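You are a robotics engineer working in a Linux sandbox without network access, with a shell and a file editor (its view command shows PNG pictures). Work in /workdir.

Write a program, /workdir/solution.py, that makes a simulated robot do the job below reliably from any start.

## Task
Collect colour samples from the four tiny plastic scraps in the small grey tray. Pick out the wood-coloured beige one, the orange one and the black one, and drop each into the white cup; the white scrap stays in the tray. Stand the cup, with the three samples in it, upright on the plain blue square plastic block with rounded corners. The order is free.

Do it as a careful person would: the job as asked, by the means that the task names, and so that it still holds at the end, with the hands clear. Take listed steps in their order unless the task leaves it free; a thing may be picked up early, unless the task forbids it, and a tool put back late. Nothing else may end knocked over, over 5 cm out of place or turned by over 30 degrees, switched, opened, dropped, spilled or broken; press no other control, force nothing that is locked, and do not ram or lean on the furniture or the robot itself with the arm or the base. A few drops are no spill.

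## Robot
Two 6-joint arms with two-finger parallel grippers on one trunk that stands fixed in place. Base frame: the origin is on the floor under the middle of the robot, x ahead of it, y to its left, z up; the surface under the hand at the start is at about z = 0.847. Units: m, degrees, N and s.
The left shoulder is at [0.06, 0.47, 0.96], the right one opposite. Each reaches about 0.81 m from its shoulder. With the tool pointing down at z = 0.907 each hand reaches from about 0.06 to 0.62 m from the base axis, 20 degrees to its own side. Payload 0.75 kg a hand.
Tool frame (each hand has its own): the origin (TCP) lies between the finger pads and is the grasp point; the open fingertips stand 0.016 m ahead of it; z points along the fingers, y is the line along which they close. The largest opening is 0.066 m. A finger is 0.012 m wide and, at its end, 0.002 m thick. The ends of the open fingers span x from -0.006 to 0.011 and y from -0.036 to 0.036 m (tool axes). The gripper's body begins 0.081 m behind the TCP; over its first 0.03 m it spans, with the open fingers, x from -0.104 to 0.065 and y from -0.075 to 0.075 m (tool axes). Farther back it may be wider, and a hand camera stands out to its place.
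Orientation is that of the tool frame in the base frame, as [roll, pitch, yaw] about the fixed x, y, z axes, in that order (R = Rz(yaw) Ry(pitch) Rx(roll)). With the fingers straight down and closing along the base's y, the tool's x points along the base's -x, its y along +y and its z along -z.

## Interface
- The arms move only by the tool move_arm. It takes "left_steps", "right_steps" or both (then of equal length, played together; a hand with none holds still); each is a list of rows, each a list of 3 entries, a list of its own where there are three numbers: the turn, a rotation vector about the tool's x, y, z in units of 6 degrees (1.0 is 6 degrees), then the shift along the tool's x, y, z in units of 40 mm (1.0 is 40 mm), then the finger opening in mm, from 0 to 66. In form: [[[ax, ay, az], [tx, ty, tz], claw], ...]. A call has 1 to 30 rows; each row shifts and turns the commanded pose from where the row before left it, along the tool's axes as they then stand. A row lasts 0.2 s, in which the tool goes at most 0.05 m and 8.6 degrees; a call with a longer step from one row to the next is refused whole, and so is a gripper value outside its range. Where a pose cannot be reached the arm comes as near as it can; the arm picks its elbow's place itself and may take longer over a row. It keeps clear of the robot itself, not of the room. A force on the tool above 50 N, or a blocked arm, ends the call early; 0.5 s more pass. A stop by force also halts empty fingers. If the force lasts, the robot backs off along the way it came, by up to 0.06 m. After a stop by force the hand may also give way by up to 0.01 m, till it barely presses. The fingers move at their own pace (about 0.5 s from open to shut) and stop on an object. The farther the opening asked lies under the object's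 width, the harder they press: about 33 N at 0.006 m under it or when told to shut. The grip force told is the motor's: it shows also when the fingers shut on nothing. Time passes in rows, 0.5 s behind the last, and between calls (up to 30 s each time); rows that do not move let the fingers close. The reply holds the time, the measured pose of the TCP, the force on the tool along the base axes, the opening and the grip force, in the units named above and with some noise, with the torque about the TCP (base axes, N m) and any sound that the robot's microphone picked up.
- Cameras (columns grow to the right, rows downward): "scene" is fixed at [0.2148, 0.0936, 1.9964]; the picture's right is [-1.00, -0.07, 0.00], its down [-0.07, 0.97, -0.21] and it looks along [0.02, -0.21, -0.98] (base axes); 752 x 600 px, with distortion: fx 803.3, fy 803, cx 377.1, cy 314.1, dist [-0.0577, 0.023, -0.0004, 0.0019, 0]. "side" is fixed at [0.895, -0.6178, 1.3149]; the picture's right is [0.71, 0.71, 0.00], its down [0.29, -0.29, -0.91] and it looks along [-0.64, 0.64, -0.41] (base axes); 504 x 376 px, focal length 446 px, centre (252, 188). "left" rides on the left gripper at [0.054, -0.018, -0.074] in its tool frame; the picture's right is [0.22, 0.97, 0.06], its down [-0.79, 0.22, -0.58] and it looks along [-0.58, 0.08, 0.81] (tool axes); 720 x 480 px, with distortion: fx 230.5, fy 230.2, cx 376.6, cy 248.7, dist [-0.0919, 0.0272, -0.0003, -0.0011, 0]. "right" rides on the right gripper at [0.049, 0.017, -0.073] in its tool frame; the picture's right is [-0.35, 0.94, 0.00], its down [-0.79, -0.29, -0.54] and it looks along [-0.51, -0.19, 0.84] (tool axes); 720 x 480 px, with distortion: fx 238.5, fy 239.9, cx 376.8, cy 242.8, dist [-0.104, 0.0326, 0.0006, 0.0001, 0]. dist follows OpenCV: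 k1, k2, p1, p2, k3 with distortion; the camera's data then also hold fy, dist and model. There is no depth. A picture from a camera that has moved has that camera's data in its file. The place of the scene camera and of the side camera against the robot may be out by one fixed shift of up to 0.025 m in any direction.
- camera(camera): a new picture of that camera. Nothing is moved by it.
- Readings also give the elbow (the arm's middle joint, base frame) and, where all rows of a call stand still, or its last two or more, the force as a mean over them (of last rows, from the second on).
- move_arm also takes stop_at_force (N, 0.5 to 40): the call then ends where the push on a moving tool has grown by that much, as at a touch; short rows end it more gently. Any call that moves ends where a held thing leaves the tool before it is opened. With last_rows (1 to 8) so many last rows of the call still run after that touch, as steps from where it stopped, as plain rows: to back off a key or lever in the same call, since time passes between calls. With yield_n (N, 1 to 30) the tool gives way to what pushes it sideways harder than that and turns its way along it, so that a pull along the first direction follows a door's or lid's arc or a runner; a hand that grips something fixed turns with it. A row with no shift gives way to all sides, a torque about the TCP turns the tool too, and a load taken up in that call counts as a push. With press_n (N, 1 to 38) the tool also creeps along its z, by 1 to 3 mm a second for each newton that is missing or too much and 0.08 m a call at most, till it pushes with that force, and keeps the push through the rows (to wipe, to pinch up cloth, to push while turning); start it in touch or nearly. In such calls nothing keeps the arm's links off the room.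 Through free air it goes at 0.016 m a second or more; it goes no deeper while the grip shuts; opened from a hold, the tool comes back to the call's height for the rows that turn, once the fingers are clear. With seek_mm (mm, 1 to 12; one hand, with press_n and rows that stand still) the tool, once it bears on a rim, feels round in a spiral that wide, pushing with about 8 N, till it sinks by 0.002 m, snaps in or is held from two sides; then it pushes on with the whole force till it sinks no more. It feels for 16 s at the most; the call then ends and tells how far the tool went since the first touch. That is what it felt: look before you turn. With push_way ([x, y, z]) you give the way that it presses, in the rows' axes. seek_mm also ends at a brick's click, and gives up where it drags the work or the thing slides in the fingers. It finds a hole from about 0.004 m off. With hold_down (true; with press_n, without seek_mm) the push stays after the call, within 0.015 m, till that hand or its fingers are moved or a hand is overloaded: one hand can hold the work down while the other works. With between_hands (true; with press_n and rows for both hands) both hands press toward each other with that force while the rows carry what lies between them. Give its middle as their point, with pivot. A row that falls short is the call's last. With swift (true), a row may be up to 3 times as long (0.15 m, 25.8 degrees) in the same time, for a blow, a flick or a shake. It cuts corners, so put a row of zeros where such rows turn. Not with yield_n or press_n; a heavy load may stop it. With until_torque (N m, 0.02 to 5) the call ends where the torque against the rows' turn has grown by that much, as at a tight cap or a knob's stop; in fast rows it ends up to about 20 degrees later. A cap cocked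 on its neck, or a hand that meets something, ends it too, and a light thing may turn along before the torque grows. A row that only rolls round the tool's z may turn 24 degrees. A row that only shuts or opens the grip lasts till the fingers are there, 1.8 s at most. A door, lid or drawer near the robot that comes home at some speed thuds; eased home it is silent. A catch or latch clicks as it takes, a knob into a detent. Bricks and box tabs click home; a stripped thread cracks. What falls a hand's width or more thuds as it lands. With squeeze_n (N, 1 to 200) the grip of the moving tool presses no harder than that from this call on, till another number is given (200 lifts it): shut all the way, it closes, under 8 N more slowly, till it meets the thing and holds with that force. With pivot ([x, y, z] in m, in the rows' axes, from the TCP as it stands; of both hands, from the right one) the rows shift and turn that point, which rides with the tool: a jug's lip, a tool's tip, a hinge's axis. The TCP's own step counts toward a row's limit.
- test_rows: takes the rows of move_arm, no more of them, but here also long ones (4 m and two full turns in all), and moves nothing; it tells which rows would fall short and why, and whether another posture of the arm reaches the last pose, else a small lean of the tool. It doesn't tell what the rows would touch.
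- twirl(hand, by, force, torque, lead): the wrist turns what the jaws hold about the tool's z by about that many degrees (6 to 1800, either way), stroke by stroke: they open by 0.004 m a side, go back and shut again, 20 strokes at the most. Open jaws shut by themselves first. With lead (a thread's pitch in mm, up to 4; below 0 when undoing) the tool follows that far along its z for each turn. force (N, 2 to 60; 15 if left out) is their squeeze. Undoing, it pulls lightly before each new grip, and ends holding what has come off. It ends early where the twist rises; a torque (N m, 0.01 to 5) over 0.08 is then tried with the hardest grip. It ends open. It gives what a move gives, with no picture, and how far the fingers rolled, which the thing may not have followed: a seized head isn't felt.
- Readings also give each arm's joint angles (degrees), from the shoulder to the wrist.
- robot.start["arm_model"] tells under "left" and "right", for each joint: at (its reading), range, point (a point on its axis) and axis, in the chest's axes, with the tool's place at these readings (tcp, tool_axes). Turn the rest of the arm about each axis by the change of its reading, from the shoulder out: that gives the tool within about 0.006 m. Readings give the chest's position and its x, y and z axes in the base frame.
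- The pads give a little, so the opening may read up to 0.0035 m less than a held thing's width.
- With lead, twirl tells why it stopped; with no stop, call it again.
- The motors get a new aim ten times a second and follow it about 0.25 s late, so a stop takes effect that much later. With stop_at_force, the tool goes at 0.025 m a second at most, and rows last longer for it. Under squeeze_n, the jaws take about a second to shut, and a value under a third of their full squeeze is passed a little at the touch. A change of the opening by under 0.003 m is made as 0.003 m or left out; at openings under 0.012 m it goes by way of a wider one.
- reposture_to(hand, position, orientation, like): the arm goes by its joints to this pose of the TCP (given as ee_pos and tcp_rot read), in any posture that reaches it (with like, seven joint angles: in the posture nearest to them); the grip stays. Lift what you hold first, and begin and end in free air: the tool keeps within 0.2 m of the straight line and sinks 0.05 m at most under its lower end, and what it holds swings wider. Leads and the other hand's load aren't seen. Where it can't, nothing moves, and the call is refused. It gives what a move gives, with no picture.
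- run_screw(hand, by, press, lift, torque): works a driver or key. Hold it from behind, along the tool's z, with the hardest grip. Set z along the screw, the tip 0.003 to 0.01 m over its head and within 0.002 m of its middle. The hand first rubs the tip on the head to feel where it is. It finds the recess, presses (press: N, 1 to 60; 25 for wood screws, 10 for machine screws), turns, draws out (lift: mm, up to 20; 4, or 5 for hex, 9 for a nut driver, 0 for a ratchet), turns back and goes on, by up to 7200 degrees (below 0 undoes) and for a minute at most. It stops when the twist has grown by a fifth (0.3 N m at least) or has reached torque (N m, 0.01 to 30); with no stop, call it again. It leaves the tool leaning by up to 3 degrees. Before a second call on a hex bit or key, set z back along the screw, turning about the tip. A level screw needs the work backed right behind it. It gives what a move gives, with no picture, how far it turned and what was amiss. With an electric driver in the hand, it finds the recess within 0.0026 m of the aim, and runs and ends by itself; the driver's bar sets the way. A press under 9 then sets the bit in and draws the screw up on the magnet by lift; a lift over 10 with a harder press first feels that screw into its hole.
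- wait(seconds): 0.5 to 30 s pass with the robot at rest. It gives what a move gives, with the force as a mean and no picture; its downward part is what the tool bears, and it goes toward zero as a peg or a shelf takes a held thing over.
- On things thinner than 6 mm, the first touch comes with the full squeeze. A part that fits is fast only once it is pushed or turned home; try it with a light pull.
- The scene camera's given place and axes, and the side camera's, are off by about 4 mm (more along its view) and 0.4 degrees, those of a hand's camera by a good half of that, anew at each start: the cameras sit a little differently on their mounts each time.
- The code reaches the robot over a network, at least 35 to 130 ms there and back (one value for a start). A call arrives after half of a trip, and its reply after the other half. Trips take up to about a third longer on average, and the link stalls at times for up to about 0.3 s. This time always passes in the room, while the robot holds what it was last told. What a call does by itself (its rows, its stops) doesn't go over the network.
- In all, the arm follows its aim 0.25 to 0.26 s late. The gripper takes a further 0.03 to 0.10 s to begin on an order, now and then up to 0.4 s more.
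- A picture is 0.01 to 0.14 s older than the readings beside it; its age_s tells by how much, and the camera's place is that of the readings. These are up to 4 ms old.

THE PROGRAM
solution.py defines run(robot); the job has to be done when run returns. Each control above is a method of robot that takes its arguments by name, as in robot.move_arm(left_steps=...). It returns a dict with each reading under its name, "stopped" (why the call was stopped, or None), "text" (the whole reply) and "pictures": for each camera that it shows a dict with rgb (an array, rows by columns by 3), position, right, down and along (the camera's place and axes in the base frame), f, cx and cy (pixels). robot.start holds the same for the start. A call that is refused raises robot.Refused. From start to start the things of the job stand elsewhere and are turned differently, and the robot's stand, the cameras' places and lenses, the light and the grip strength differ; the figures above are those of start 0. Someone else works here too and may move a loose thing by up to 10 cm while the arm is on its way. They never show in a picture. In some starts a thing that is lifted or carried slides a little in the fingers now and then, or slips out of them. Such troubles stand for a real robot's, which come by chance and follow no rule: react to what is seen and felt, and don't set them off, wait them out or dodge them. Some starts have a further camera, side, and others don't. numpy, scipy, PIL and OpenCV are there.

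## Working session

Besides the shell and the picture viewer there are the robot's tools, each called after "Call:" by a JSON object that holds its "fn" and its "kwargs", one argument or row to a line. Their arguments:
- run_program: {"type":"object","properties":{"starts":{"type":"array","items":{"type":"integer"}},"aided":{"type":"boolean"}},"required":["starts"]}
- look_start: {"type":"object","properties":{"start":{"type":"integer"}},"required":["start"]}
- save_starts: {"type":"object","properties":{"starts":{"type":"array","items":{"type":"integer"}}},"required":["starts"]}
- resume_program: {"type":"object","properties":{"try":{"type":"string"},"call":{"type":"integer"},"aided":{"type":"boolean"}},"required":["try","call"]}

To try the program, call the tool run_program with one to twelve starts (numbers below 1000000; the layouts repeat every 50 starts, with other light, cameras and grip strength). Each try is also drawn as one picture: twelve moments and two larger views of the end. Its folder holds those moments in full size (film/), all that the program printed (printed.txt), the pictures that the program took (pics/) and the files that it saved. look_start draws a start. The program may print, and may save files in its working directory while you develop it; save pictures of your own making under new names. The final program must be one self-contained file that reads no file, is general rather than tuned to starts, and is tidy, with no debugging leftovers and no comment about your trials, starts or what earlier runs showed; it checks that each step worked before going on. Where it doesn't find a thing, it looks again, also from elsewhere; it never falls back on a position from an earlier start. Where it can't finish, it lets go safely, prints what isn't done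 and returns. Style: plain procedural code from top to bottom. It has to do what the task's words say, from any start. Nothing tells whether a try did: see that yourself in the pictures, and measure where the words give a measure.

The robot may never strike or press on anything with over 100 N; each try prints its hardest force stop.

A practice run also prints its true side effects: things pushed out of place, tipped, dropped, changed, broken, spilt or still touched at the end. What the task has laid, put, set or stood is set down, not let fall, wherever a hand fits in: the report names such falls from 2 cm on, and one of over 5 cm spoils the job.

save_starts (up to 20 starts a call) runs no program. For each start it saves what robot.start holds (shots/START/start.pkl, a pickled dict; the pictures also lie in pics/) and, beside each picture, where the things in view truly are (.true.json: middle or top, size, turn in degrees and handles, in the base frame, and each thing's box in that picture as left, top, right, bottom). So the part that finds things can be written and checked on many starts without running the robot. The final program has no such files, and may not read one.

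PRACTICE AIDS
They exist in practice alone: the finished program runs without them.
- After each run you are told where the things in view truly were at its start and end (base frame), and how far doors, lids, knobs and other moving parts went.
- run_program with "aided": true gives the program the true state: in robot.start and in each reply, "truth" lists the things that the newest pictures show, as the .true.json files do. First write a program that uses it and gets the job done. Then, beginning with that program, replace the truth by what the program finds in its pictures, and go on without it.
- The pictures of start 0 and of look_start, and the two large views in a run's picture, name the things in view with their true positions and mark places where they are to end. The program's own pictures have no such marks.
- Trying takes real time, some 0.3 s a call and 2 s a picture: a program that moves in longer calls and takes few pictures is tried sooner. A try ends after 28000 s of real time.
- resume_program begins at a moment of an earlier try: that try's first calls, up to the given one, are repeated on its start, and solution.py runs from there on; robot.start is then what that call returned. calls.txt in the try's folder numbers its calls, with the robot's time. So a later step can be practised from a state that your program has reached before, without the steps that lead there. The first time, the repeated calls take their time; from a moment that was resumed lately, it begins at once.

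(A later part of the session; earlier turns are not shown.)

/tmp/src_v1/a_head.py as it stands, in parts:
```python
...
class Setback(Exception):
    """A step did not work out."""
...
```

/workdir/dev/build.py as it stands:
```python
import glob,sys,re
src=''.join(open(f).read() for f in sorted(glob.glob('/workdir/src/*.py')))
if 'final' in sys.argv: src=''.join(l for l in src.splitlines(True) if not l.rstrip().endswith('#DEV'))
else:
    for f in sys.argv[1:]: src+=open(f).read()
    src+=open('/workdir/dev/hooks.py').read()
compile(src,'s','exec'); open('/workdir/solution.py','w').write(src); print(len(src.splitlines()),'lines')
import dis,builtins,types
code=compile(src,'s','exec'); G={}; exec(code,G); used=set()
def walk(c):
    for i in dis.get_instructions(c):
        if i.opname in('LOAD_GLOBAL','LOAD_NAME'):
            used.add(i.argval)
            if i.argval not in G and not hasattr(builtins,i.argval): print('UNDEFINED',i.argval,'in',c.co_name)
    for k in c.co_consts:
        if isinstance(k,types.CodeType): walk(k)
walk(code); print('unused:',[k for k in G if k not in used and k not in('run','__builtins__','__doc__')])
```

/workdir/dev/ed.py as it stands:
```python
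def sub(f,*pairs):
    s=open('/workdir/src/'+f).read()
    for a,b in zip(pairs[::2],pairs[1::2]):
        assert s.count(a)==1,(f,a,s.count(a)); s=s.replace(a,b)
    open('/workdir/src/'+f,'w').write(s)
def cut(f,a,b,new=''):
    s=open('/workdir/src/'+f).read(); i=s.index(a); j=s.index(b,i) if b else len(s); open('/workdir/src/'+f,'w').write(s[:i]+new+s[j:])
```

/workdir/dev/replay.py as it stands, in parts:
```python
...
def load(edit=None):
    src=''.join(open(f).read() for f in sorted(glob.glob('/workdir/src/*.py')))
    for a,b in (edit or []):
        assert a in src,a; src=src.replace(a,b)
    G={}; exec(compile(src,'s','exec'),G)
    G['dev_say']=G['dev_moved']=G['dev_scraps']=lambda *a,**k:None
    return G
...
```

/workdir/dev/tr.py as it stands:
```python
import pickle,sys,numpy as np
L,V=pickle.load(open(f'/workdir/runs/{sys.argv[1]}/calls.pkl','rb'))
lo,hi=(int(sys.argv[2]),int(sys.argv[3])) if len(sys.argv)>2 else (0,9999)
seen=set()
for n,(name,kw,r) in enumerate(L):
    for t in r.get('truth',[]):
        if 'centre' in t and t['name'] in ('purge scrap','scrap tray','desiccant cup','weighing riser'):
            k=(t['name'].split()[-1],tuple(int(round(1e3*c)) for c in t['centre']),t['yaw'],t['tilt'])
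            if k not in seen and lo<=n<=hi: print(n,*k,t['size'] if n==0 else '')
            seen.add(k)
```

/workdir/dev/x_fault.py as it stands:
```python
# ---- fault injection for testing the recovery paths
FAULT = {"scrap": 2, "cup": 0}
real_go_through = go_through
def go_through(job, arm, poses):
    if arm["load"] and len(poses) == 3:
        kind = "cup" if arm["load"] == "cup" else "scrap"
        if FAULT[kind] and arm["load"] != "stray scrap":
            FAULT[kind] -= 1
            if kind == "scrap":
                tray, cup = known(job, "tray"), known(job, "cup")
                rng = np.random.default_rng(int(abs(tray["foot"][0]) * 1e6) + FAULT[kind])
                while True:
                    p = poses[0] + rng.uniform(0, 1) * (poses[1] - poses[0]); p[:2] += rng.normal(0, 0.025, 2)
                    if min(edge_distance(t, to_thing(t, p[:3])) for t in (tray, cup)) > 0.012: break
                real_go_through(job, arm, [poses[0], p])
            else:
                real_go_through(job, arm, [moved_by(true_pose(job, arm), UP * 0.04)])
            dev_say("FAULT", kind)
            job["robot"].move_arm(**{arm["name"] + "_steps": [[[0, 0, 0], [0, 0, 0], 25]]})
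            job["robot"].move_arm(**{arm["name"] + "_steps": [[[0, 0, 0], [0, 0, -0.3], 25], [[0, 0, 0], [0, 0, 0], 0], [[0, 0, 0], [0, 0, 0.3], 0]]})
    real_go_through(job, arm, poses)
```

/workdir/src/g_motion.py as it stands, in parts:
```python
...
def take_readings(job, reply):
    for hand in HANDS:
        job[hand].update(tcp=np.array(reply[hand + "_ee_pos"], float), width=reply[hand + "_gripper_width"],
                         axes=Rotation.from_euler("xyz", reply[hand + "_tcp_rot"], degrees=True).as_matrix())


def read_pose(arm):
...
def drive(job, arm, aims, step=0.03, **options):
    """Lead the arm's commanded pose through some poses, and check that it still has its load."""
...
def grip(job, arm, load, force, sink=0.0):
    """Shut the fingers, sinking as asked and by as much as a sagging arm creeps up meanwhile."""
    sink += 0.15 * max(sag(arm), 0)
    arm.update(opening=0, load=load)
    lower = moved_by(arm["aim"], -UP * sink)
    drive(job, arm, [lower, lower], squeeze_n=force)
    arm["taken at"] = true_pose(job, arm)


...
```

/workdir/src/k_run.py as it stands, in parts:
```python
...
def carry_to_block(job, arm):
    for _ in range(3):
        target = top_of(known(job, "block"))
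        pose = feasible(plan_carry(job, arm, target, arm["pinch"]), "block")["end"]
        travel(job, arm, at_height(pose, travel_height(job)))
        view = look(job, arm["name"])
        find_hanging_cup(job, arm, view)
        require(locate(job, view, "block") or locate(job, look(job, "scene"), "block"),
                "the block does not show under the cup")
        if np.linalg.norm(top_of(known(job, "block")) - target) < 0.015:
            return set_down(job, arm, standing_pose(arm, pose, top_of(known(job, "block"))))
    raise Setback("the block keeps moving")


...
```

View /workdir/view/m.png

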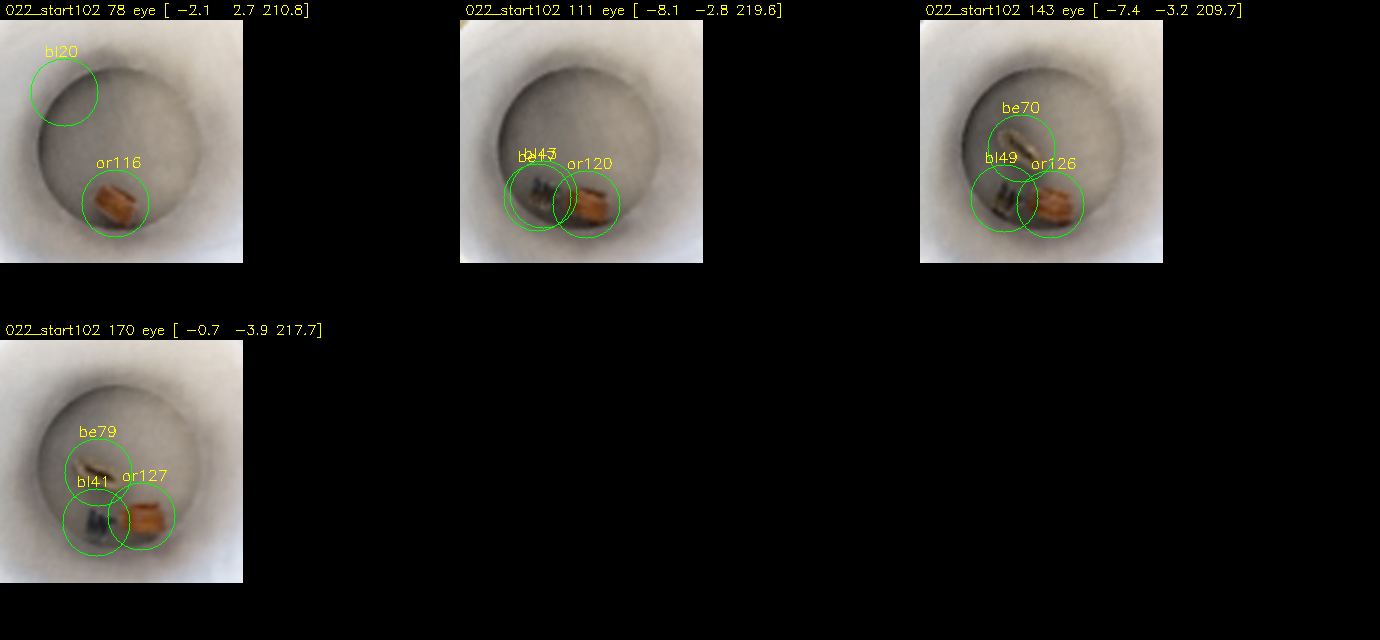

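```bash
cd /workdir/dev && python3 - <<'E'
from ed import *
sub('g_motion.py','''        job[hand].update(tcp=np.array(reply[hand + "_ee_pos"], float), width=reply[hand + "_gripper_width"],
                         axes=Rotation.from_euler("xyz", reply[hand + "_tcp_rot"], degrees=True).as_matrix())
''','''        job[hand].update(tcp=np.array(reply[hand + "_ee_pos"], float),
                         axes=Rotation.from_euler("xyz", reply[hand + "_tcp_rot"], degrees=True).as_matrix(),
                         width=reply[hand + "_gripper_width"], squeeze=reply[hand + "_gripper_force"])
''','''    drive(job, arm, [lower, lower], squeeze_n=force)
''','''    for _ in range(3):
        drive(job, arm, [lower, lower], squeeze_n=force)
        if arm["squeeze"] > 0.6 * force:
            break
''')
E
cd .. && sed -i 's/FAULT = {"scrap": 2, "cup": 0}/FAULT = {"scrap": 0, "cup": 1}/' dev/x_fault.py && cat >> dev/x_fault.py <<'E'

real_standing_pose = standing_pose
OFF = [0.024]
def standing_pose(arm, pose, target):
    off, OFF[0] = OFF[0], 0
    return real_standing_pose(arm, pose, target + [0, off, 0])
real_find_hanging_cup = find_hanging_cup
FAIL = [1]
def find_hanging_cup(job, arm, view):
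    real_find_hanging_cup(job, arm, view)
    if FAIL[0]:
        FAIL[0] = 0
        raise Setback("injected")
E
python3 - <<'E'
s=open('/workdir/dev/x_fault.py').read()
s=s.replace('''[[[0, 0, 0], [0, 0, -0.3], 25], [[0, 0, 0], [0, 0, 0], 0], [[0, 0, 0], [0, 0, 0.3], 0]]''','''[[[0, 0, 0], [0, 0, -0.3], 25], [[0, 0, 0], [0, 0, 0], 0], [[0, 0, 0], [0, 0, 0.3], 0]]''')
open('/workdir/dev/x_fault.py','w').write(s)
E
python3 dev/build.py dev/x_fault.py
```

```text
1429 lines
unused: ['time']
```

Call:
{"fn": "run_program", "kwargs": {
  "starts": [104,110,114],
  "aided": true
}}

```text
start 104: the program ran to its end; ended at 272 s after 204 calls; force stops 0; side effects: scrap on the floor; picture: runs/023_start104/film.png
truly, at the start (base frame, m): purge scrap middle [0.34, 0.117, 0.864], turned -14.0 degrees; desiccant cup middle [0.362, -0.226, 0.892], turned 88.0 degrees; purge scrap middle [0.352, 0.084, 0.864], turned 23.0 degrees; purge scrap middle [0.375, 0.069, 0.864], turned 169.0 degrees; weighing riser top [0.489, -0.394, 0.885], turned 5.0 degrees; scrap tray middle [0.358, 0.068, 0.878], turned -104.0 degrees; purge scrap middle [0.357, 0.024, 0.864], turned -104.0 degrees; printed bracket middle [0.553, 0.053, 0.874], turned -63.0 degrees; weighing riser middle [0.489, -0.394, 0.87], turned 9.0 degrees; printed gear middle [0.597, 0.156, 0.862], turned -5.0 degrees; sanding block middle [0.613, -0.304, 0.869], turned -27.0 degrees; sponge middle [0.615, -0.05, 0.87]; printed gear middle [0.577, 0.266, 0.862], turned -105.0 degrees
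truly, at the end (base frame, m): desiccant cup middle [0.489, -0.394, 0.925], turned 162.0 degrees; purge scrap middle [0.484, -0.413, 0.898], turned 73.0 degrees; weighing riser top [0.489, -0.394, 0.885], turned 5.0 degrees; scrap tray middle [0.358, 0.068, 0.878], turned -104.0 degrees; purge scrap middle [0.357, 0.024, 0.864], turned -104.0 degrees
truly, parts that move: printer nine start key slides from 0 (shut) to 2 (open) mm: -0 at the start, -0 to -0 on the way, -0 at the end; printer nine heat key slides from 0 (shut) to 2 (open) mm: -0 at the start, -0 to -0 on the way, -0 at the end; dryer heat dial turns from -50 (shut) to 50 (open) degrees: -50 at the start, -50 to -50 on the way, -50 at the end; dryer start key slides from 0 (shut) to 2 (open) mm: -0 at the start, -0 to -0 on the way, -0 at the end
Setback: the beige scrap is not in the fingers
Setback: the cup is not in the fingers
Setback: injected
Setback: the cup is not on the middle of the block
Not done: the beige scrap is not seen in the cup

start 110: the program ran to its end; ended at 262 s after 193 calls; force stops 0; side effects: none; picture: runs/023_start110/film.png
truly, at the start (base frame, m): purge scrap middle [0.368, 0.008, 0.856], turned 141.0 degrees; desiccant cup middle [0.409, -0.246, 0.881], turned -1.0 degrees; purge scrap middle [0.416, 0.014, 0.856], turned -85.0 degrees; purge scrap middle [0.394, 0.039, 0.856], turned -104.0 degrees; weighing riser top [0.418, -0.451, 0.876], turned 15.0 degrees; scrap tray middle [0.391, 0.016, 0.867], turned -93.0 degrees; purge scrap middle [0.399, -0.027, 0.856], turned -93.0 degrees; weighing riser middle [0.418, -0.451, 0.861], turned 19.0 degrees; sanding block middle [0.563, -0.346, 0.861], turned -26.0 degrees; nail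 brush middle [0.595, -0.208, 0.863], turned -159.0 degrees; sponge middle [0.544, -0.125, 0.862]; printed gear middle [0.586, 0.115, 0.854], turned -6.0 degrees; printed clip middle [0.594, -0.528, 0.854], turned 55.0 degrees; printed bracket middle [0.638, 0.044, 0.865], turned -13.0 degrees; printed gear middle [0.59, 0.218, 0.854], turned -112.0 degrees
truly, at the end (base frame, m): purge scrap middle [0.414, -0.439, 0.887], turned -135.0 degrees; desiccant cup middle [0.419, -0.454, 0.912], turned -21.0 degrees; purge scrap middle [0.425, -0.463, 0.887], turned -16.0 degrees; purge scrap middle [0.405, -0.459, 0.887], turned 23.0 degrees; weighing riser top [0.417, -0.451, 0.876], turned 15.0 degrees; purge scrap middle [0.402, -0.028, 0.856], turned -94.0 degrees; scrap tray middle [0.395, 0.015, 0.867], turned -94.0 degrees
truly, parts that move: dryer heat dial turns from -50 (shut) to 50 (open) degrees: -50 at the start, -50 to -50 on the way, -50 at the end; dryer start key slides from 0 (shut) to 2 (open) mm: -0 at the start, -0 to -0 on the way, -0 at the end
Setback: the cup is not in the fingers
Setback: injected
Setback: the cup is not on the middle of the block
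Done.

start 114: the program ran to its end; ended at 268 s after 190 calls; force stops 0; side effects: none; picture: runs/023_start114/film.png
truly, at the start (base frame, m): purge scrap middle [0.449, 0.15, 0.864], turned -8.0 degrees; desiccant cup middle [0.402, -0.049, 0.893], turned -94.0 degrees; purge scrap middle [0.4, 0.161, 0.864], turned 141.0 degrees; purge scrap middle [0.409, 0.122, 0.864], turned -146.0 degrees; weighing riser top [0.307, -0.259, 0.882], turned 166.0 degrees; scrap tray middle [0.419, 0.114, 0.875], turned -101.0 degrees; purge scrap middle [0.42, 0.069, 0.864], turned -101.0 degrees; weighing riser middle [0.307, -0.259, 0.868], turned 170.0 degrees; nail brush middle [0.568, -0.106, 0.872], turned -83.0 degrees; printed bracket middle [0.607, 0.135, 0.873], turned -5.0 degrees; sponge middle [0.6, 0.016, 0.871]
truly, at the end (base frame, m): purge scrap middle [0.317, -0.244, 0.892], turned -6.0 degrees; desiccant cup middle [0.306, -0.259, 0.921], turned -172.0 degrees; purge scrap middle [0.305, -0.238, 0.904], turned 42.0 degrees; purge scrap middle [0.299, -0.249, 0.893], turned -81.0 degrees; weighing riser top [0.307, -0.259, 0.882], turned 166.0 degrees; weighing riser middle [0.307, -0.259, 0.868], turned 170.0 degrees; scrap tray middle [0.419, 0.122, 0.875], turned -100.0 degrees; purge scrap middle [0.421, 0.074, 0.864], turned -100.0 degrees
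truly, parts that move: dryer heat dial turns from -50 (shut) to 50 (open) degrees: -50 at the start, -50 to -50 on the way, -50 at the end
Setback: the cup is not in the fingers
Setback: injected
Setback: the cup is not on the middle of the block
Done.
```

```bash
cd /workdir && grep -B22 -m1 SETBACK runs/023_start104/dev.txt | grep -v "ease miss" | cut -c1-230; grep -E "stray|scraps" runs/023_start104/dev.txt | cut -c1-130; cat runs/023_start104/printed.txt
```

```text
 63   right sees tray 0/1 score 0.88 m1.00 v0.61 c1 [359.5  64.4 857.9] 76 [66.6 44.1 44.6] err [-1.2  0.1  3.2  2.8  1.6 -4.7]
 64 t90 r ease_to<reach_into_tray<take_from_tray [338, 91, 59, -9, 4, 19] lag [-0.4 -1.6  1.2] F [-17, -32, -6] w30.4 g0 
 65 t90 r ease_to<reach_into_tray<take_from_tray [340, 97, 53, -9, 5, 19] lag [ 0.3 -1.6 -0. ] F [-16, -32, -5] w30.4 g0 
 66   right sees tray 0/1 score 0.79 m0.93 v0.55 c0 [359.5  64.5 857.8] 77 [66.6 44.1 44.7] err [-1.3 -0.2  3.1  2.8  1.5 -4.7]
 67 t92 r ease_to<reach_into_tray<take_from_tray [343, 103, 44, -10, 6, 20] lag [ 2.1 -1.   6. ] F [-4, -7, 3] w30.4 g0 
 68 t92 r ease_to<reach_into_tray<take_from_tray [341, 104, 30, -10, 5, 19] lag [ 1.3 -1.1  2.3] F [-13, -26, -3] w30.4 g0 
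 69   right sees tray 0/3 score 0.71 m0.86 v0.48 c0 [359.5  64.4 857.8] 77 [66.6 44.1 44.7] err [-1.4  0.1  3.2  2.7  1.5 -4.7]
 70 t94 r ease_to<reach_into_tray<take_from_tray [342, 110, 16, -10, 5, 19] lag [ 0.8 -0.6  0.5] F [-17, -34, -4] w30.4 g0 
 71 t95 r ease_to<reach_into_tray<take_from_tray [345, 113, 13, -10, 6, 20] lag [1.9 0.9 2.4] F [6, 12, 6] w30.4 g0 
 72 t96 r ease_to<reach_into_tray<take_from_tray [342, 112, 9, -9, 5, 20] lag [0.2 0.7 1.7] F [-11, -21, -1] w30.4 g0 
 73 t96 r bear_down<take_from_tray<collect_samples [342, 113, 8, -9, 5, 20] lag [0.6 1.9 7.6] F [4, 6, 7] w30.4 g0 
 74 t97 r grip<lift_scrap<take_from_tray [343, 112, 4, -9, 5, 20] lag [1.  1.  6.3] F [-13, -24, 1] w17.5 g8 
 75 t99 r go_through<go_through<lift_scrap [337, 97, 54, -9, 5, 19] lag [ -1.4   1.1 -25.2] F [10, 21, -3] w15.6 g10 
  drop right [ 44.   -0.1  -5.3  -1.1  -4.3 -19. ] 10.5
 76 t103 r go_through<go_through<travel [354, -101, 115, 24, 3, 6] lag [0. 0. 0.] F [6, 7, 4] w0.0 g24 stopped in row 14 (right hand): the held thing left the tool; the commanded pose is now the measured one heard: thud, thud, thu
SETBACK the beige scrap is not in the fingers
  7   scraps ora a199 (14.3 10.4) bei a152 (43.4 30.2) whi a128 (-43.2 -10.2) bla a147 (4.5 -16.3)
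 33   scraps ora a0 (-0.5 -0.5) bei a0 (-0.5 -0.5) whi a0 (-0.5 -0.5) bla a126 (-5.6 6.0)
 35   scraps ora a201 (14.2 9.8) bei a155 (43.3 28.8) whi a120 (-41.9 -11.1) bla a8 (50.8 35.7)
 59   scraps ora a145 (2.3 1.4) bei a0 (-0.4 -0.4) whi a0 (-0.4 -0.4) bla a84 (-11.0 13.5)
 61   scraps ora a15 (43.5 28.1) bei a151 (43.2 28.5) whi a112 (-42.3 -10.5) bla a2 (46.6 37.3)
 81   scraps ora a0 (-0.0 -0.0) bei a0 (-42.7 -10.5) whi a129 (-42.2 -10.1) bla a1 (-59.1 -35.8)
 83   scraps ora a0 (-0.0 -0.1) bei a0 (-41.4 -12.1) whi a123 (-42.3 -9.5) bla a0 (-59.4 -34.9)
 85   scraps ora a0 (-0.0 -0.1) bei a0 (-0.0 -0.1) whi a94 (-42.1 -9.8) bla a1 (-60.3 -31.6)
   stray [ 202. -148.] 0.02
161   scraps ora a147 (16.9 -10.0) bei a0 (-0.1 -0.1) whi a0 (-0.1 -0.1) bla a118 (-2.8 -19.1)
190   scraps ora a154 (16.8 -11.8) bei a0 (-0.1 -0.1) whi a0 (-0.1 -0.1) bla a128 (-3.0 -19.6)
194   scraps ora a0 (-0.0 -0.3) bei a1 (-43.8 -12.7) whi a110 (-41.2 -9.6) bla a2 (-59.7 -34.2)
196   scraps ora a0 (-0.1 -0.3) bei a0 (-56.4 -38.1) whi a118 (-41.9 -10.1) bla a0 (-56.3 38.1)
198   scraps ora a0 (-0.1 -0.3) bei a0 (-0.1 -0.3) whi a102 (-41.6 -9.9) bla a1 (-59.7 -34.1)
   stray [ 552. -320.] 0.04
202   scraps ora a147 (16.3 -10.9) bei a0 (-0.1 -0.1) whi a0 (-0.1 -0.1) bla a109 (-4.4 -17.7)
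Setback: the beige scrap is not in the fingers
Setback: the cup is not in the fingers
Setback: injected
Setback: the cup is not on the middle of the block
Not done: the beige scrap is not seen in the cup
```

```bash
cd /workdir && grep -l "left the tool" runs/*/dev.txt; grep -H -B3 "left the tool" runs/00*/dev.txt runs/01*/dev.txt | cut -c1-260; grep -H -B1 SETBACK runs/00*/dev.txt runs/01*/dev.txt | cut -c1-200 | tail -20; ls runs | wc -l; python3 dev/tr.py 023_start104 74 80 | cut -c1-250
```

```text
runs/014_start4/dev.txt
runs/023_start104/dev.txt
runs/014_start4/dev.txt- 77 t103 l grip<lift_scrap<take_from_tray [341, 118, 6, -16, -8, 18] lag [  0.5   2.5 -13.5] F [6, -9, 0] w16.6 g9 
runs/014_start4/dev.txt- 78 t104 l go_through<lift_scrap<take_from_tray [348, 105, 78, -16, -8, 19] lag [ 1.1  2.7 -2.7] F [-15, 22, -6] w16.4 g11 
runs/014_start4/dev.txt-  drop left [-66.7  55.6   3.1  -2.    2.3   5.9] 22.9
runs/014_start4/dev.txt: 79 t109 l go_through<travel<close_in [362, -117, 121, -51, 17, -28] lag [0. 0. 0.] F [-11, 22, -9] w0.0 g13 stopped in row 16 (left hand): the held thing left the tool; the commanded pose is now the measured one heard: thud stopped in 
runs/015_start13/dev.txt-175 t275 l go_through<lift_scrap<take_from_tray [505, 212, 84, 5, -2, 19] lag [ 0.4 -2.5  0.8] F [-28, 20, -9] w0.0 g4 
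runs/015_start13/dev.txt:SETBACK the beige scrap is not in the fingers
--
runs/015_start13/dev.txt-210 t326 l go_through<lift_scrap<take_from_tray [502, 224, 86, -6, -8, 13] lag [-0.1 -1.5  2.4] F [-30, 18, -9] w0.0 g21 
runs/015_start13/dev.txt:SETBACK the black scrap is not in the fingers
--
runs/015_start13/dev.txt-247 t372 l go_through<lift_scrap<take_from_tray [508, 227, 81, -27, -7, 13] lag [ 1.  -1.8 -0.8] F [-27, 17, -9] w0.0 g13 
runs/015_start13/dev.txt:SETBACK the beige scrap is not in the fingers
--
runs/015_start13/dev.txt-278   left sees tray 0/3 score 0.37 m0.57 v0.35 c6 [530.2 188.6 862.6] -86 [67.2 48.  41.1] err [ 6.3  1.  -7.9  1.8 -0.9 -2.7]
runs/015_start13/dev.txt:SETBACK the tray does not show under the hand
--
runs/015_start13/dev.txt-344   left sees tray 2/3 score 0.28 m0.46 v0.61 c6 [520.4 195.1 863.5] -84 [67.  47.9 40.6] err [ 3.2 -3.  -1.6  2.1 -3.5 -3.2]
runs/015_start13/dev.txt:SETBACK the tray does not show under the hand
--
runs/017_start16/dev.txt- 97   scraps ora a15 (-11.6 4.0) bei a151 (-8.2 3.3) whi a1 (-20.3 8.2) bla a78 (16.5 10.3)
runs/017_start16/dev.txt:SETBACK a sample does not show in the cup
--
runs/018_start74/dev.txt-112   scraps ora a162 (-17.2 6.7) bei a102 (0.2 13.4) whi a19 (-14.9 -9.7) bla a189 (-0.4 -13.2)
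runs/018_start74/dev.txt:SETBACK the cup is not on the middle of the block
92
74 scrap (339, 115, 864) -15.0 1 
75 scrap (333, 101, 913) -19.0 10 
76 scrap (203, -444, 51) 10.0 29 
77 scrap (204, -480, 25) -5.0 144 
78 scrap (221, -404, 11) -144.0 90 
```

```bash
cd /workdir && ls -d runs/*start4 runs/*start54 runs/*start104; cat > dev/creep.py <<'E'
import sys,glob,pickle,numpy as np,re
from scipy.spatial.transform import Rotation as Ro
np.set_printoptions(precision=0,suppress=True,linewidth=200)
for d in sorted(f for a in sys.argv[2:] for f in glob.glob(f'/workdir/runs/{a}')):
    L,V=pickle.load(open(d+'/calls.pkl','rb')); t=open(d+'/dev.txt').read()
    for m in re.finditer(r'(\d+) t\d+ (.) grip<lift_scrap\S* (\[.*?\]).* w(\S+).*\n.*go_through',t):
        n=int(m.group(1)); h={'l':'left','r':'right'}[m.group(2)]; p=eval(m.group(3)); y=np.radians(p[3]); roll=-p[4]*np.sin(y)+p[5]*np.cos(y)
        if abs(roll)<float(sys.argv[1]): continue
        out=[]
        for i in range(n,len(L)):
            r=L[i][2]
            if L[i][0]!='move_arm': continue
            if i>n and (r[h+'_gripper_force']<3 or r[h+'_gripper_width']<0.001): break
            S=[x for x in r.get('truth',[]) if x['name']=='purge scrap']; tcp=np.array(r[h+'_ee_pos'])
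            if not S: continue
            s=min(S,key=lambda x:np.linalg.norm(x['centre']-tcp)); A=Ro.from_euler('xyz',r[h+'_tcp_rot'],degrees=True).as_matrix()
            out.append('%s t%d w%.1f g%.0f'%((s['centre']-tcp)@A*1e3,s['tilt'],r[h+'_gripper_width']*1e3,r[h+'_gripper_force']))
        print(d.split('/')[-1],n,'roll %.0f z%d'%(roll,p[2]),' | '.join(out[:3]+out[3:][-1:]))
E
python3 dev/creep.py 0 '*start4' '*start54' '*start104'; echo; python3 dev/creep.py 9 '01[4-9]*' '02*'
```

```text
runs/008_start4
runs/009_start4
runs/010_start4
runs/011_start4
runs/013_start4
runs/014_start4
runs/019_start54
runs/023_start104
014_start4 21 roll 3 z4 [6. 5. 7.] t3 w14.4 g11 | [6. 5. 9.] t4 w14.4 g11 | [ 5.  4. 12.] t18 w14.4 g11 | [ 5.  5. 13.] t17 w14.4 g12
014_start4 49 roll 10 z5 [ 5.  5. 10.] t0 w15.8 g7 | [ 6.  5. 10.] t1 w15.5 g10 | [ 3.  3. 13.] t9 w15.5 g10 | [ 3.  4. 13.] t7 w14.9 g11
014_start4 77 roll 15 z6 [ 3.  1. 15.] t3 w16.6 g9 | [ 2.  2. 15.] t4 w16.4 g11
014_start4 121 roll -0 z-1 [2. 5. 8.] t90 w18.5 g10 | [2. 4. 8.] t88 w18.4 g10 | [4. 4. 8.] t84 w18.4 g10 | [4. 5. 8.] t85 w18.4 g10
019_start54 21 roll 7 z4 [4. 5. 9.] t3 w14.9 g11 | [4. 5. 9.] t2 w14.6 g11 | [ 2.  4. 14.] t19 w14.6 g11 | [ 2.  4. 14.] t19 w14.6 g11
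019_start54 48 roll -1 z0 [ 3.  1. 10.] t4 w14.9 g10 | [ 3.  1. 10.] t3 w14.9 g11 | [ 3.  4. 11.] t58 w14.6 g13 | [ 2.  3. 11.] t60 w14.6 g13
019_start54 77 roll 16 z2 [ 4.  2. 13.] t0 w17.5 g13 | [ 3.  2. 13.] t4 w16.7 g11 | [ 3.  3. 14.] t68 w16.7 g10 | [ 4.  3. 13.] t67 w16.7 g11
023_start104 21 roll 4 z5 [5. 5. 9.] t5 w14.4 g12 | [6. 5. 9.] t3 w14.4 g12 | [ 5.  4. 13.] t20 w14.4 g12 | [ 5.  5. 13.] t20 w14.4 g12
023_start104 47 roll -6 z8 [-1. -0. 15.] t0 w15.6 g10 | [-1.  0. 14.] t2 w15.6 g10 | [ 5.  4. 18.] t39 w15.6 g10 | [ 6.  5. 18.] t37 w15.6 g11
023_start104 74 roll 21 z4 [ 8.  5. 12.] t1 w17.5 g8 | [ 9.  5. 13.] t10 w15.6 g10

014_start4 49 roll 10 z5 [ 5.  5. 10.] t0 w15.8 g7 | [ 6.  5. 10.] t1 w15.5 g10 | [ 3.  3. 13.] t9 w15.5 g10 | [ 3.  4. 13.] t7 w14.9 g11
014_start4 77 roll 15 z6 [ 3.  1. 15.] t3 w16.6 g9 | [ 2.  2. 15.] t4 w16.4 g11
015_start13 67 roll -13 z8 [ 6. -3. 24.] t0 w5.6 g0
015_start13 174 roll 20 z8 [ 5.  7. 20.] t0 w11.1 g0
015_start13 209 roll 13 z9 [-2.  5. 20.] t0 w8.8 g1
015_start13 246 roll 10 z7 [ 9.  6. 21.] t0 w4.9 g0
015_start13 312 roll -15 z4 [ 7.  3. 17.] t0 w15.3 g9 | [ 7.  2. 18.] t2 w15.1 g10 | [11. -0. 25.] t55 w15.1 g11 | [10.  1. 24.] t50 w15.1 g11
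015_start28 75 roll -9 z5 [ 2. -7. 13.] t0 w15.6 g0 | [ 3. -7. 14.] t3 w14.1 g10 | [12.  5. 14.] t14 w14.1 g10 | [12.  4. 17.] t9 w13.5 g10
015_start29 68 roll 17 z8 [ 4. -2. 15.] t4 w14.7 g9 | [ 4. -2. 17.] t16 w13.3 g10 | [ 4. -4. 20.] t31 w13.3 g10 | [ 4. -4. 20.] t28 w13.3 g10
015_start31 76 roll 17 z8 [ 7. -3.  3.] t22 w16.0 g7 | [ 6. -3.  3.] t23 w16.0 g9 | [ 2. -3.  1.] t43 w15.6 g10 | [ 2. -3.  1.] t41 w15.6 g10
015_start32 71 roll 15 z6 [-2.  7. 15.] t0 w18.7 g0 | [ 2.  7. 14.] t18 w14.3 g10 | [ 8.  3. 21.] t24 w14.3 g10 | [ 9.  4. 20.] t23 w14.2 g10
015_start35 74 roll 17 z10 [ 4. -1. 19.] t1 w18.5 g5 | [ 4. -2. 21.] t10 w16.4 g10 | [-2.  4. 15.] t23 w16.4 g10 | [-2.  3. 15.] t20 w16.4 g10
015_start8 72 roll 15 z6 [ 6. -5. 15.] t0 w17.3 g10 | [ 6. -4. 12.] t18 w15.2 g10 | [ 7. -5. 10.] t16 w15.2 g11 | [ 7. -5. 10.] t11 w15.2 g11
017_start11 59 roll 10 z4 
017_start12 90 roll 19 z7 [ 2. -2. 10.] t3 w17.2 g7 | [ 1. -2. 13.] t17 w14.5 g10 | [ 4. -1. 16.] t16 w14.5 g10 | [ 4. -2. 16.] t17 w14.5 g10
019_start54 77 roll 16 z2 [ 4.  2. 13.] t0 w17.5 g13 | [ 3.  2. 13.] t4 w16.7 g11 | [ 3.  3. 14.] t68 w16.7 g10 | [ 4.  3. 13.] t67 w16.7 g11
019_start68 95 roll 13 z6 [ 2. -5. 15.] t0 w16.3 g8 | [ 1. -5. 15.] t3 w16.3 g10 | [ 7. -3. 14.] t15 w16.3 g9 | [ 7. -3. 14.] t18 w16.1 g10
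019_start81 74 roll 18 z6 [ 4. -3. 12.] t0 w18.3 g10 | [ 4. -3. 13.] t6 w17.4 g11 | [ 1. -4. 11.] t52 w17.4 g11 | [ 2. -5. 11.] t52 w17.2 g10
023_start104 74 roll 21 z4 [ 8.  5. 12.] t1 w17.5 g8 | [ 9.  5. 13.] t10 w15.6 g10
023_start114 47 roll -9 z6 [ 7.  0. 12.] t7 w14.3 g11 | [ 7.  0. 12.] t9 w14.4 g11 | [ 7.  1. 14.] t38 w14.3 g11 | [ 7.  1. 13.] t37 w14.3 g11
```

```bash
cd /workdir && for r in 011 013; do grep -c "grip<" runs/${r}_start4/dev.txt; cat runs/${r}_start4/printed.txt | tail -3 | cut -c1-150; done; sed -n '72,79p' runs/023_start104/calls.txt | cut -c1-150; python3 - <<'E'
import pickle,numpy as np
L,V=pickle.load(open('runs/023_start104/calls.pkl','rb'))
rows=L[76][1]['right_steps']; print(L[76][2]['text'][:600]); print(len(rows)); print(np.round([r[0]+r[1] for r in rows],2)[[0,3,5,10,13]])
open('solution.py','w').write('''import numpy as np
from scipy.spatial.transform import Rotation as Ro
np.set_printoptions(precision=1,suppress=True)
ROWS=%r
def run(robot):
    for k in range(0,len(ROWS),2):
        r=robot.move_arm(right_steps=ROWS[k:k+2]); h="right"
        S=[x for x in r.get("truth",[]) if x["name"]=="purge scrap"]; tcp=np.array(r[h+"_ee_pos"])
        s=min(S,key=lambda x:np.linalg.norm(x["centre"]-tcp)); A=Ro.from_euler("xyz",r[h+"_tcp_rot"],degrees=True).as_matrix()
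        print(k,r["t"],tcp*1e3,(s["centre"]-tcp)@A*1e3,s["tilt"],r[h+"_gripper_width"],r[h+"_gripper_force"],r["stopped"])
        if r["stopped"]: break
'''%rows)
E
```

```text
0
                                   ^^^^^^
NameError: name 'colour' is not defined. Did you mean: 'colours'?

8
Setback: the scrap is not in the fingers
Setback: the scrap is not in the fingers
Setback: the scrap is not in the fingers
72 95.6 s move_arm
73 96.4 s move_arm
74 97.3 s move_arm
75 98.9 s move_arm
76 102.8 s move_arm
77 102.9 s camera
78 105.9 s move_arm
79 105.9 s camera
t: 102.8
left_ee_pos: [0.0798, 0.2203, 1.0864]
left_tcp_rot: [179.2, -0.2, 93.1]
left_contact_force: [0.3, -3.1, 2.8]
left_torque: [0.08, 0.05, -0.02]
left_gripper_width: 0.0198
left_gripper_force: 0.0
left_joint angles: [86.1, -20.2, 0.0, 105.6, -0.8, 94.9, -0.9]
left_elbow: [0.0571, 0.5181, 1.262]
right_ee_pos: [0.3578, -0.1017, 0.9854]
right_tcp_rot: [178.6, 5.5, -151.0]
right_contact_force: [5.6, 7.0, 3.9]
right_torque: [-0.24, 0.18, 0.02]
right_gripper_width: 0.0
right_gripper_force: 24.4
right_joint angles: [51.4, 19.6, 0.0, 77.8, -0.7, 77.1, 22.4]
right_elbow: [0.158, -0.3483, 1.223]
ri
21
[[-0.2  -0.08 -0.   -0.01  0.13 -0.37]
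 [ 0.28  0.03 -0.53 -0.08 -0.43 -0.18]
 [ 0.28  0.06 -0.53 -0.03 -0.44 -0.15]
 [ 0.25  0.13 -0.54  0.1  -0.45 -0.08]
 [ 0.23  0.17 -0.54  0.18 -0.43 -0.04]]
```

Call:
{"fn": "resume_program", "kwargs": {
  "try": "023_start104",
  "call": 75,
  "aided": true
}}

```text
start 104: the program ran to its end; ended at 105 s after 6 calls; force stops 0; side effects: none; picture: runs/024_start104/film.png
truly, at the start (base frame, m): purge scrap middle [0.34, 0.117, 0.864], turned -14.0 degrees; desiccant cup middle [0.362, -0.226, 0.892], turned 88.0 degrees; purge scrap middle [0.352, 0.084, 0.864], turned 23.0 degrees; purge scrap middle [0.375, 0.069, 0.864], turned 169.0 degrees; weighing riser top [0.489, -0.394, 0.885], turned 5.0 degrees; scrap tray middle [0.358, 0.068, 0.878], turned -104.0 degrees; purge scrap middle [0.357, 0.024, 0.864], turned -104.0 degrees; printed bracket middle [0.553, 0.053, 0.874], turned -63.0 degrees; weighing riser middle [0.489, -0.394, 0.87], turned 9.0 degrees; printed gear middle [0.597, 0.156, 0.862], turned -5.0 degrees; sanding block middle [0.613, -0.304, 0.869], turned -27.0 degrees; sponge middle [0.615, -0.05, 0.87]; printed gear middle [0.577, 0.266, 0.862], turned -105.0 degrees
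truly, at the end (base frame, m): purge scrap middle [0.455, -0.074, 0.861], turned 17.0 degrees; desiccant cup middle [0.362, -0.226, 0.892], turned 88.0 degrees; purge scrap middle [0.366, -0.225, 0.865], turned 138.0 degrees; purge scrap middle [0.354, -0.215, 0.864], turned 6.0 degrees; weighing riser top [0.489, -0.394, 0.885], turned 5.0 degrees; purge scrap middle [0.357, 0.024, 0.864], turned -104.0 degrees; scrap tray middle [0.358, 0.068, 0.878], turned -104.0 degrees; printed bracket middle [0.553, 0.053, 0.874], turned -63.0 degrees; sponge middle [0.615, -0.05, 0.87]; nail brush middle [0.666, -0.19, 0.871], turned -128.0 degrees; printed gear middle [0.597, 0.156, 0.862], turned -5.0 degrees; sanding block middle [0.613, -0.304, 0.869], turned -27.0 degrees; weighing riser middle [0.489, -0.394, 0.87], turned 9.0 degrees; printed bracket middle [0.73, -0.012, 0.874], turned -12.0 degrees; printed clip middle [0.747, -0.096, 0.862], turned 23.0 degrees; printed gear middle [0.577, 0.266, 0.862], turned -105.0 degrees
truly, parts that move: printer nine start key slides from 0 (shut) to 2 (open) mm: -0 at the start, -0 to -0 on the way, -0 at the end; printer nine heat key slides from 0 (shut) to 2 (open) mm: -0 at the start, -0 to -0 on the way, -0 at the end
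0 100.0 [340.7  89.9 950.3] [ 9.2  4.5 12.8] 12 0.0156 9.5 None
2 100.9 [340.7  75.1 973.5] [ 8.1  4.6 13. ] 12 0.0156 10.0 None
4 101.9 [343.7  37.6 977.3] [ 7.6  4.5 13.1] 9 0.0156 10.2 None
6 102.9 [347.9  -0.3 980.4] [ 7.4  4.8 13.7] 6 0.0156 10.4 None
8 103.9 [351.6 -38.  983.8] [ 7.5  5.2 13.8] 4 0.0156 10.1 None
10 105.4 [355.  -75.8 985.7] [-28.   81.7 131.6] 0 0.0008 0.0 stopped in row 2 (right hand): the held thing left the tool; the commanded pose is now the measured one
```

```bash
cd /workdir && grep -E -A2 "grip<" runs/013_start4/dev.txt | cut -c1-220 | head -24
```

```text
 15 t22 l grip<take_from_tray<collect [339, 115, 13, -23, -8, 20] lag [ -0.8   3.2 -13.7] F [1, -3, -4] w0.0 g1 
SETBACK the scrap is not in the fingers
  look left [-17.8  -3.2   0.8  26.8  15.5  20.9] 5.9
--
 41 t52 l grip<take_from_tray<collect [339, 124, 13, -17, -5, 24] lag [ -0.8   3.2 -15.1] F [-2, 0, -5] w0.2 g0 
SETBACK the scrap is not in the fingers
  look left [-20.4   0.2 -19.9  37.8 -20.8  14.8] 6.0
--
 67 t86 l grip<take_from_tray<collect [341, 131, 13, -99, -15, 18] lag [  0.6   4.2 -13.6] F [8, -8, -4] w0.0 g12 
SETBACK the scrap is not in the fingers
  look left [-27.1  -3.7  -4.6  35.6   6.    0. ] 5.5
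--
 94 t122 l grip<take_from_tray<collect [326, 131, 12, -94, -19, 12] lag [  0.9   3.5 -14.6] F [9, -11, -4] w0.0 g0 
SETBACK the scrap is not in the fingers
  look left [-20.4  -0.4 -13.2  40.2  -9.3  22.6] 6.3
--
120 t157 l grip<take_from_tray<collect [323, 132, 13, 90, -20, 20] lag [  1.7   3.9 -14.8] F [8, -10, -4] w0.0 g0 
SETBACK the scrap is not in the fingers
  look left [-13.8  -2.   -7.2  37.4   0.8   0.1] 5.7
--
134 t177 r grip<take_from_tray<collect [369, 73, 3, 8, 22, 4] lag [0.1 0.1 1.2] F [-11, -23, 1] w15.1 g10 
135 t179 r go_through<take_from_tray<collect [352, 67, 49, 9, 22, 4] lag [  0.6  -2.8 -29.6] F [1, 2, -8] w15.1 g10 
  drop right [ 90.7  -0.1   0.6  -2.2   0.7 -29.6] 5.5
--
```

```bash
cd /workdir && python3 dev/build.py
```

```text
1393 lines
unused: ['time']
```

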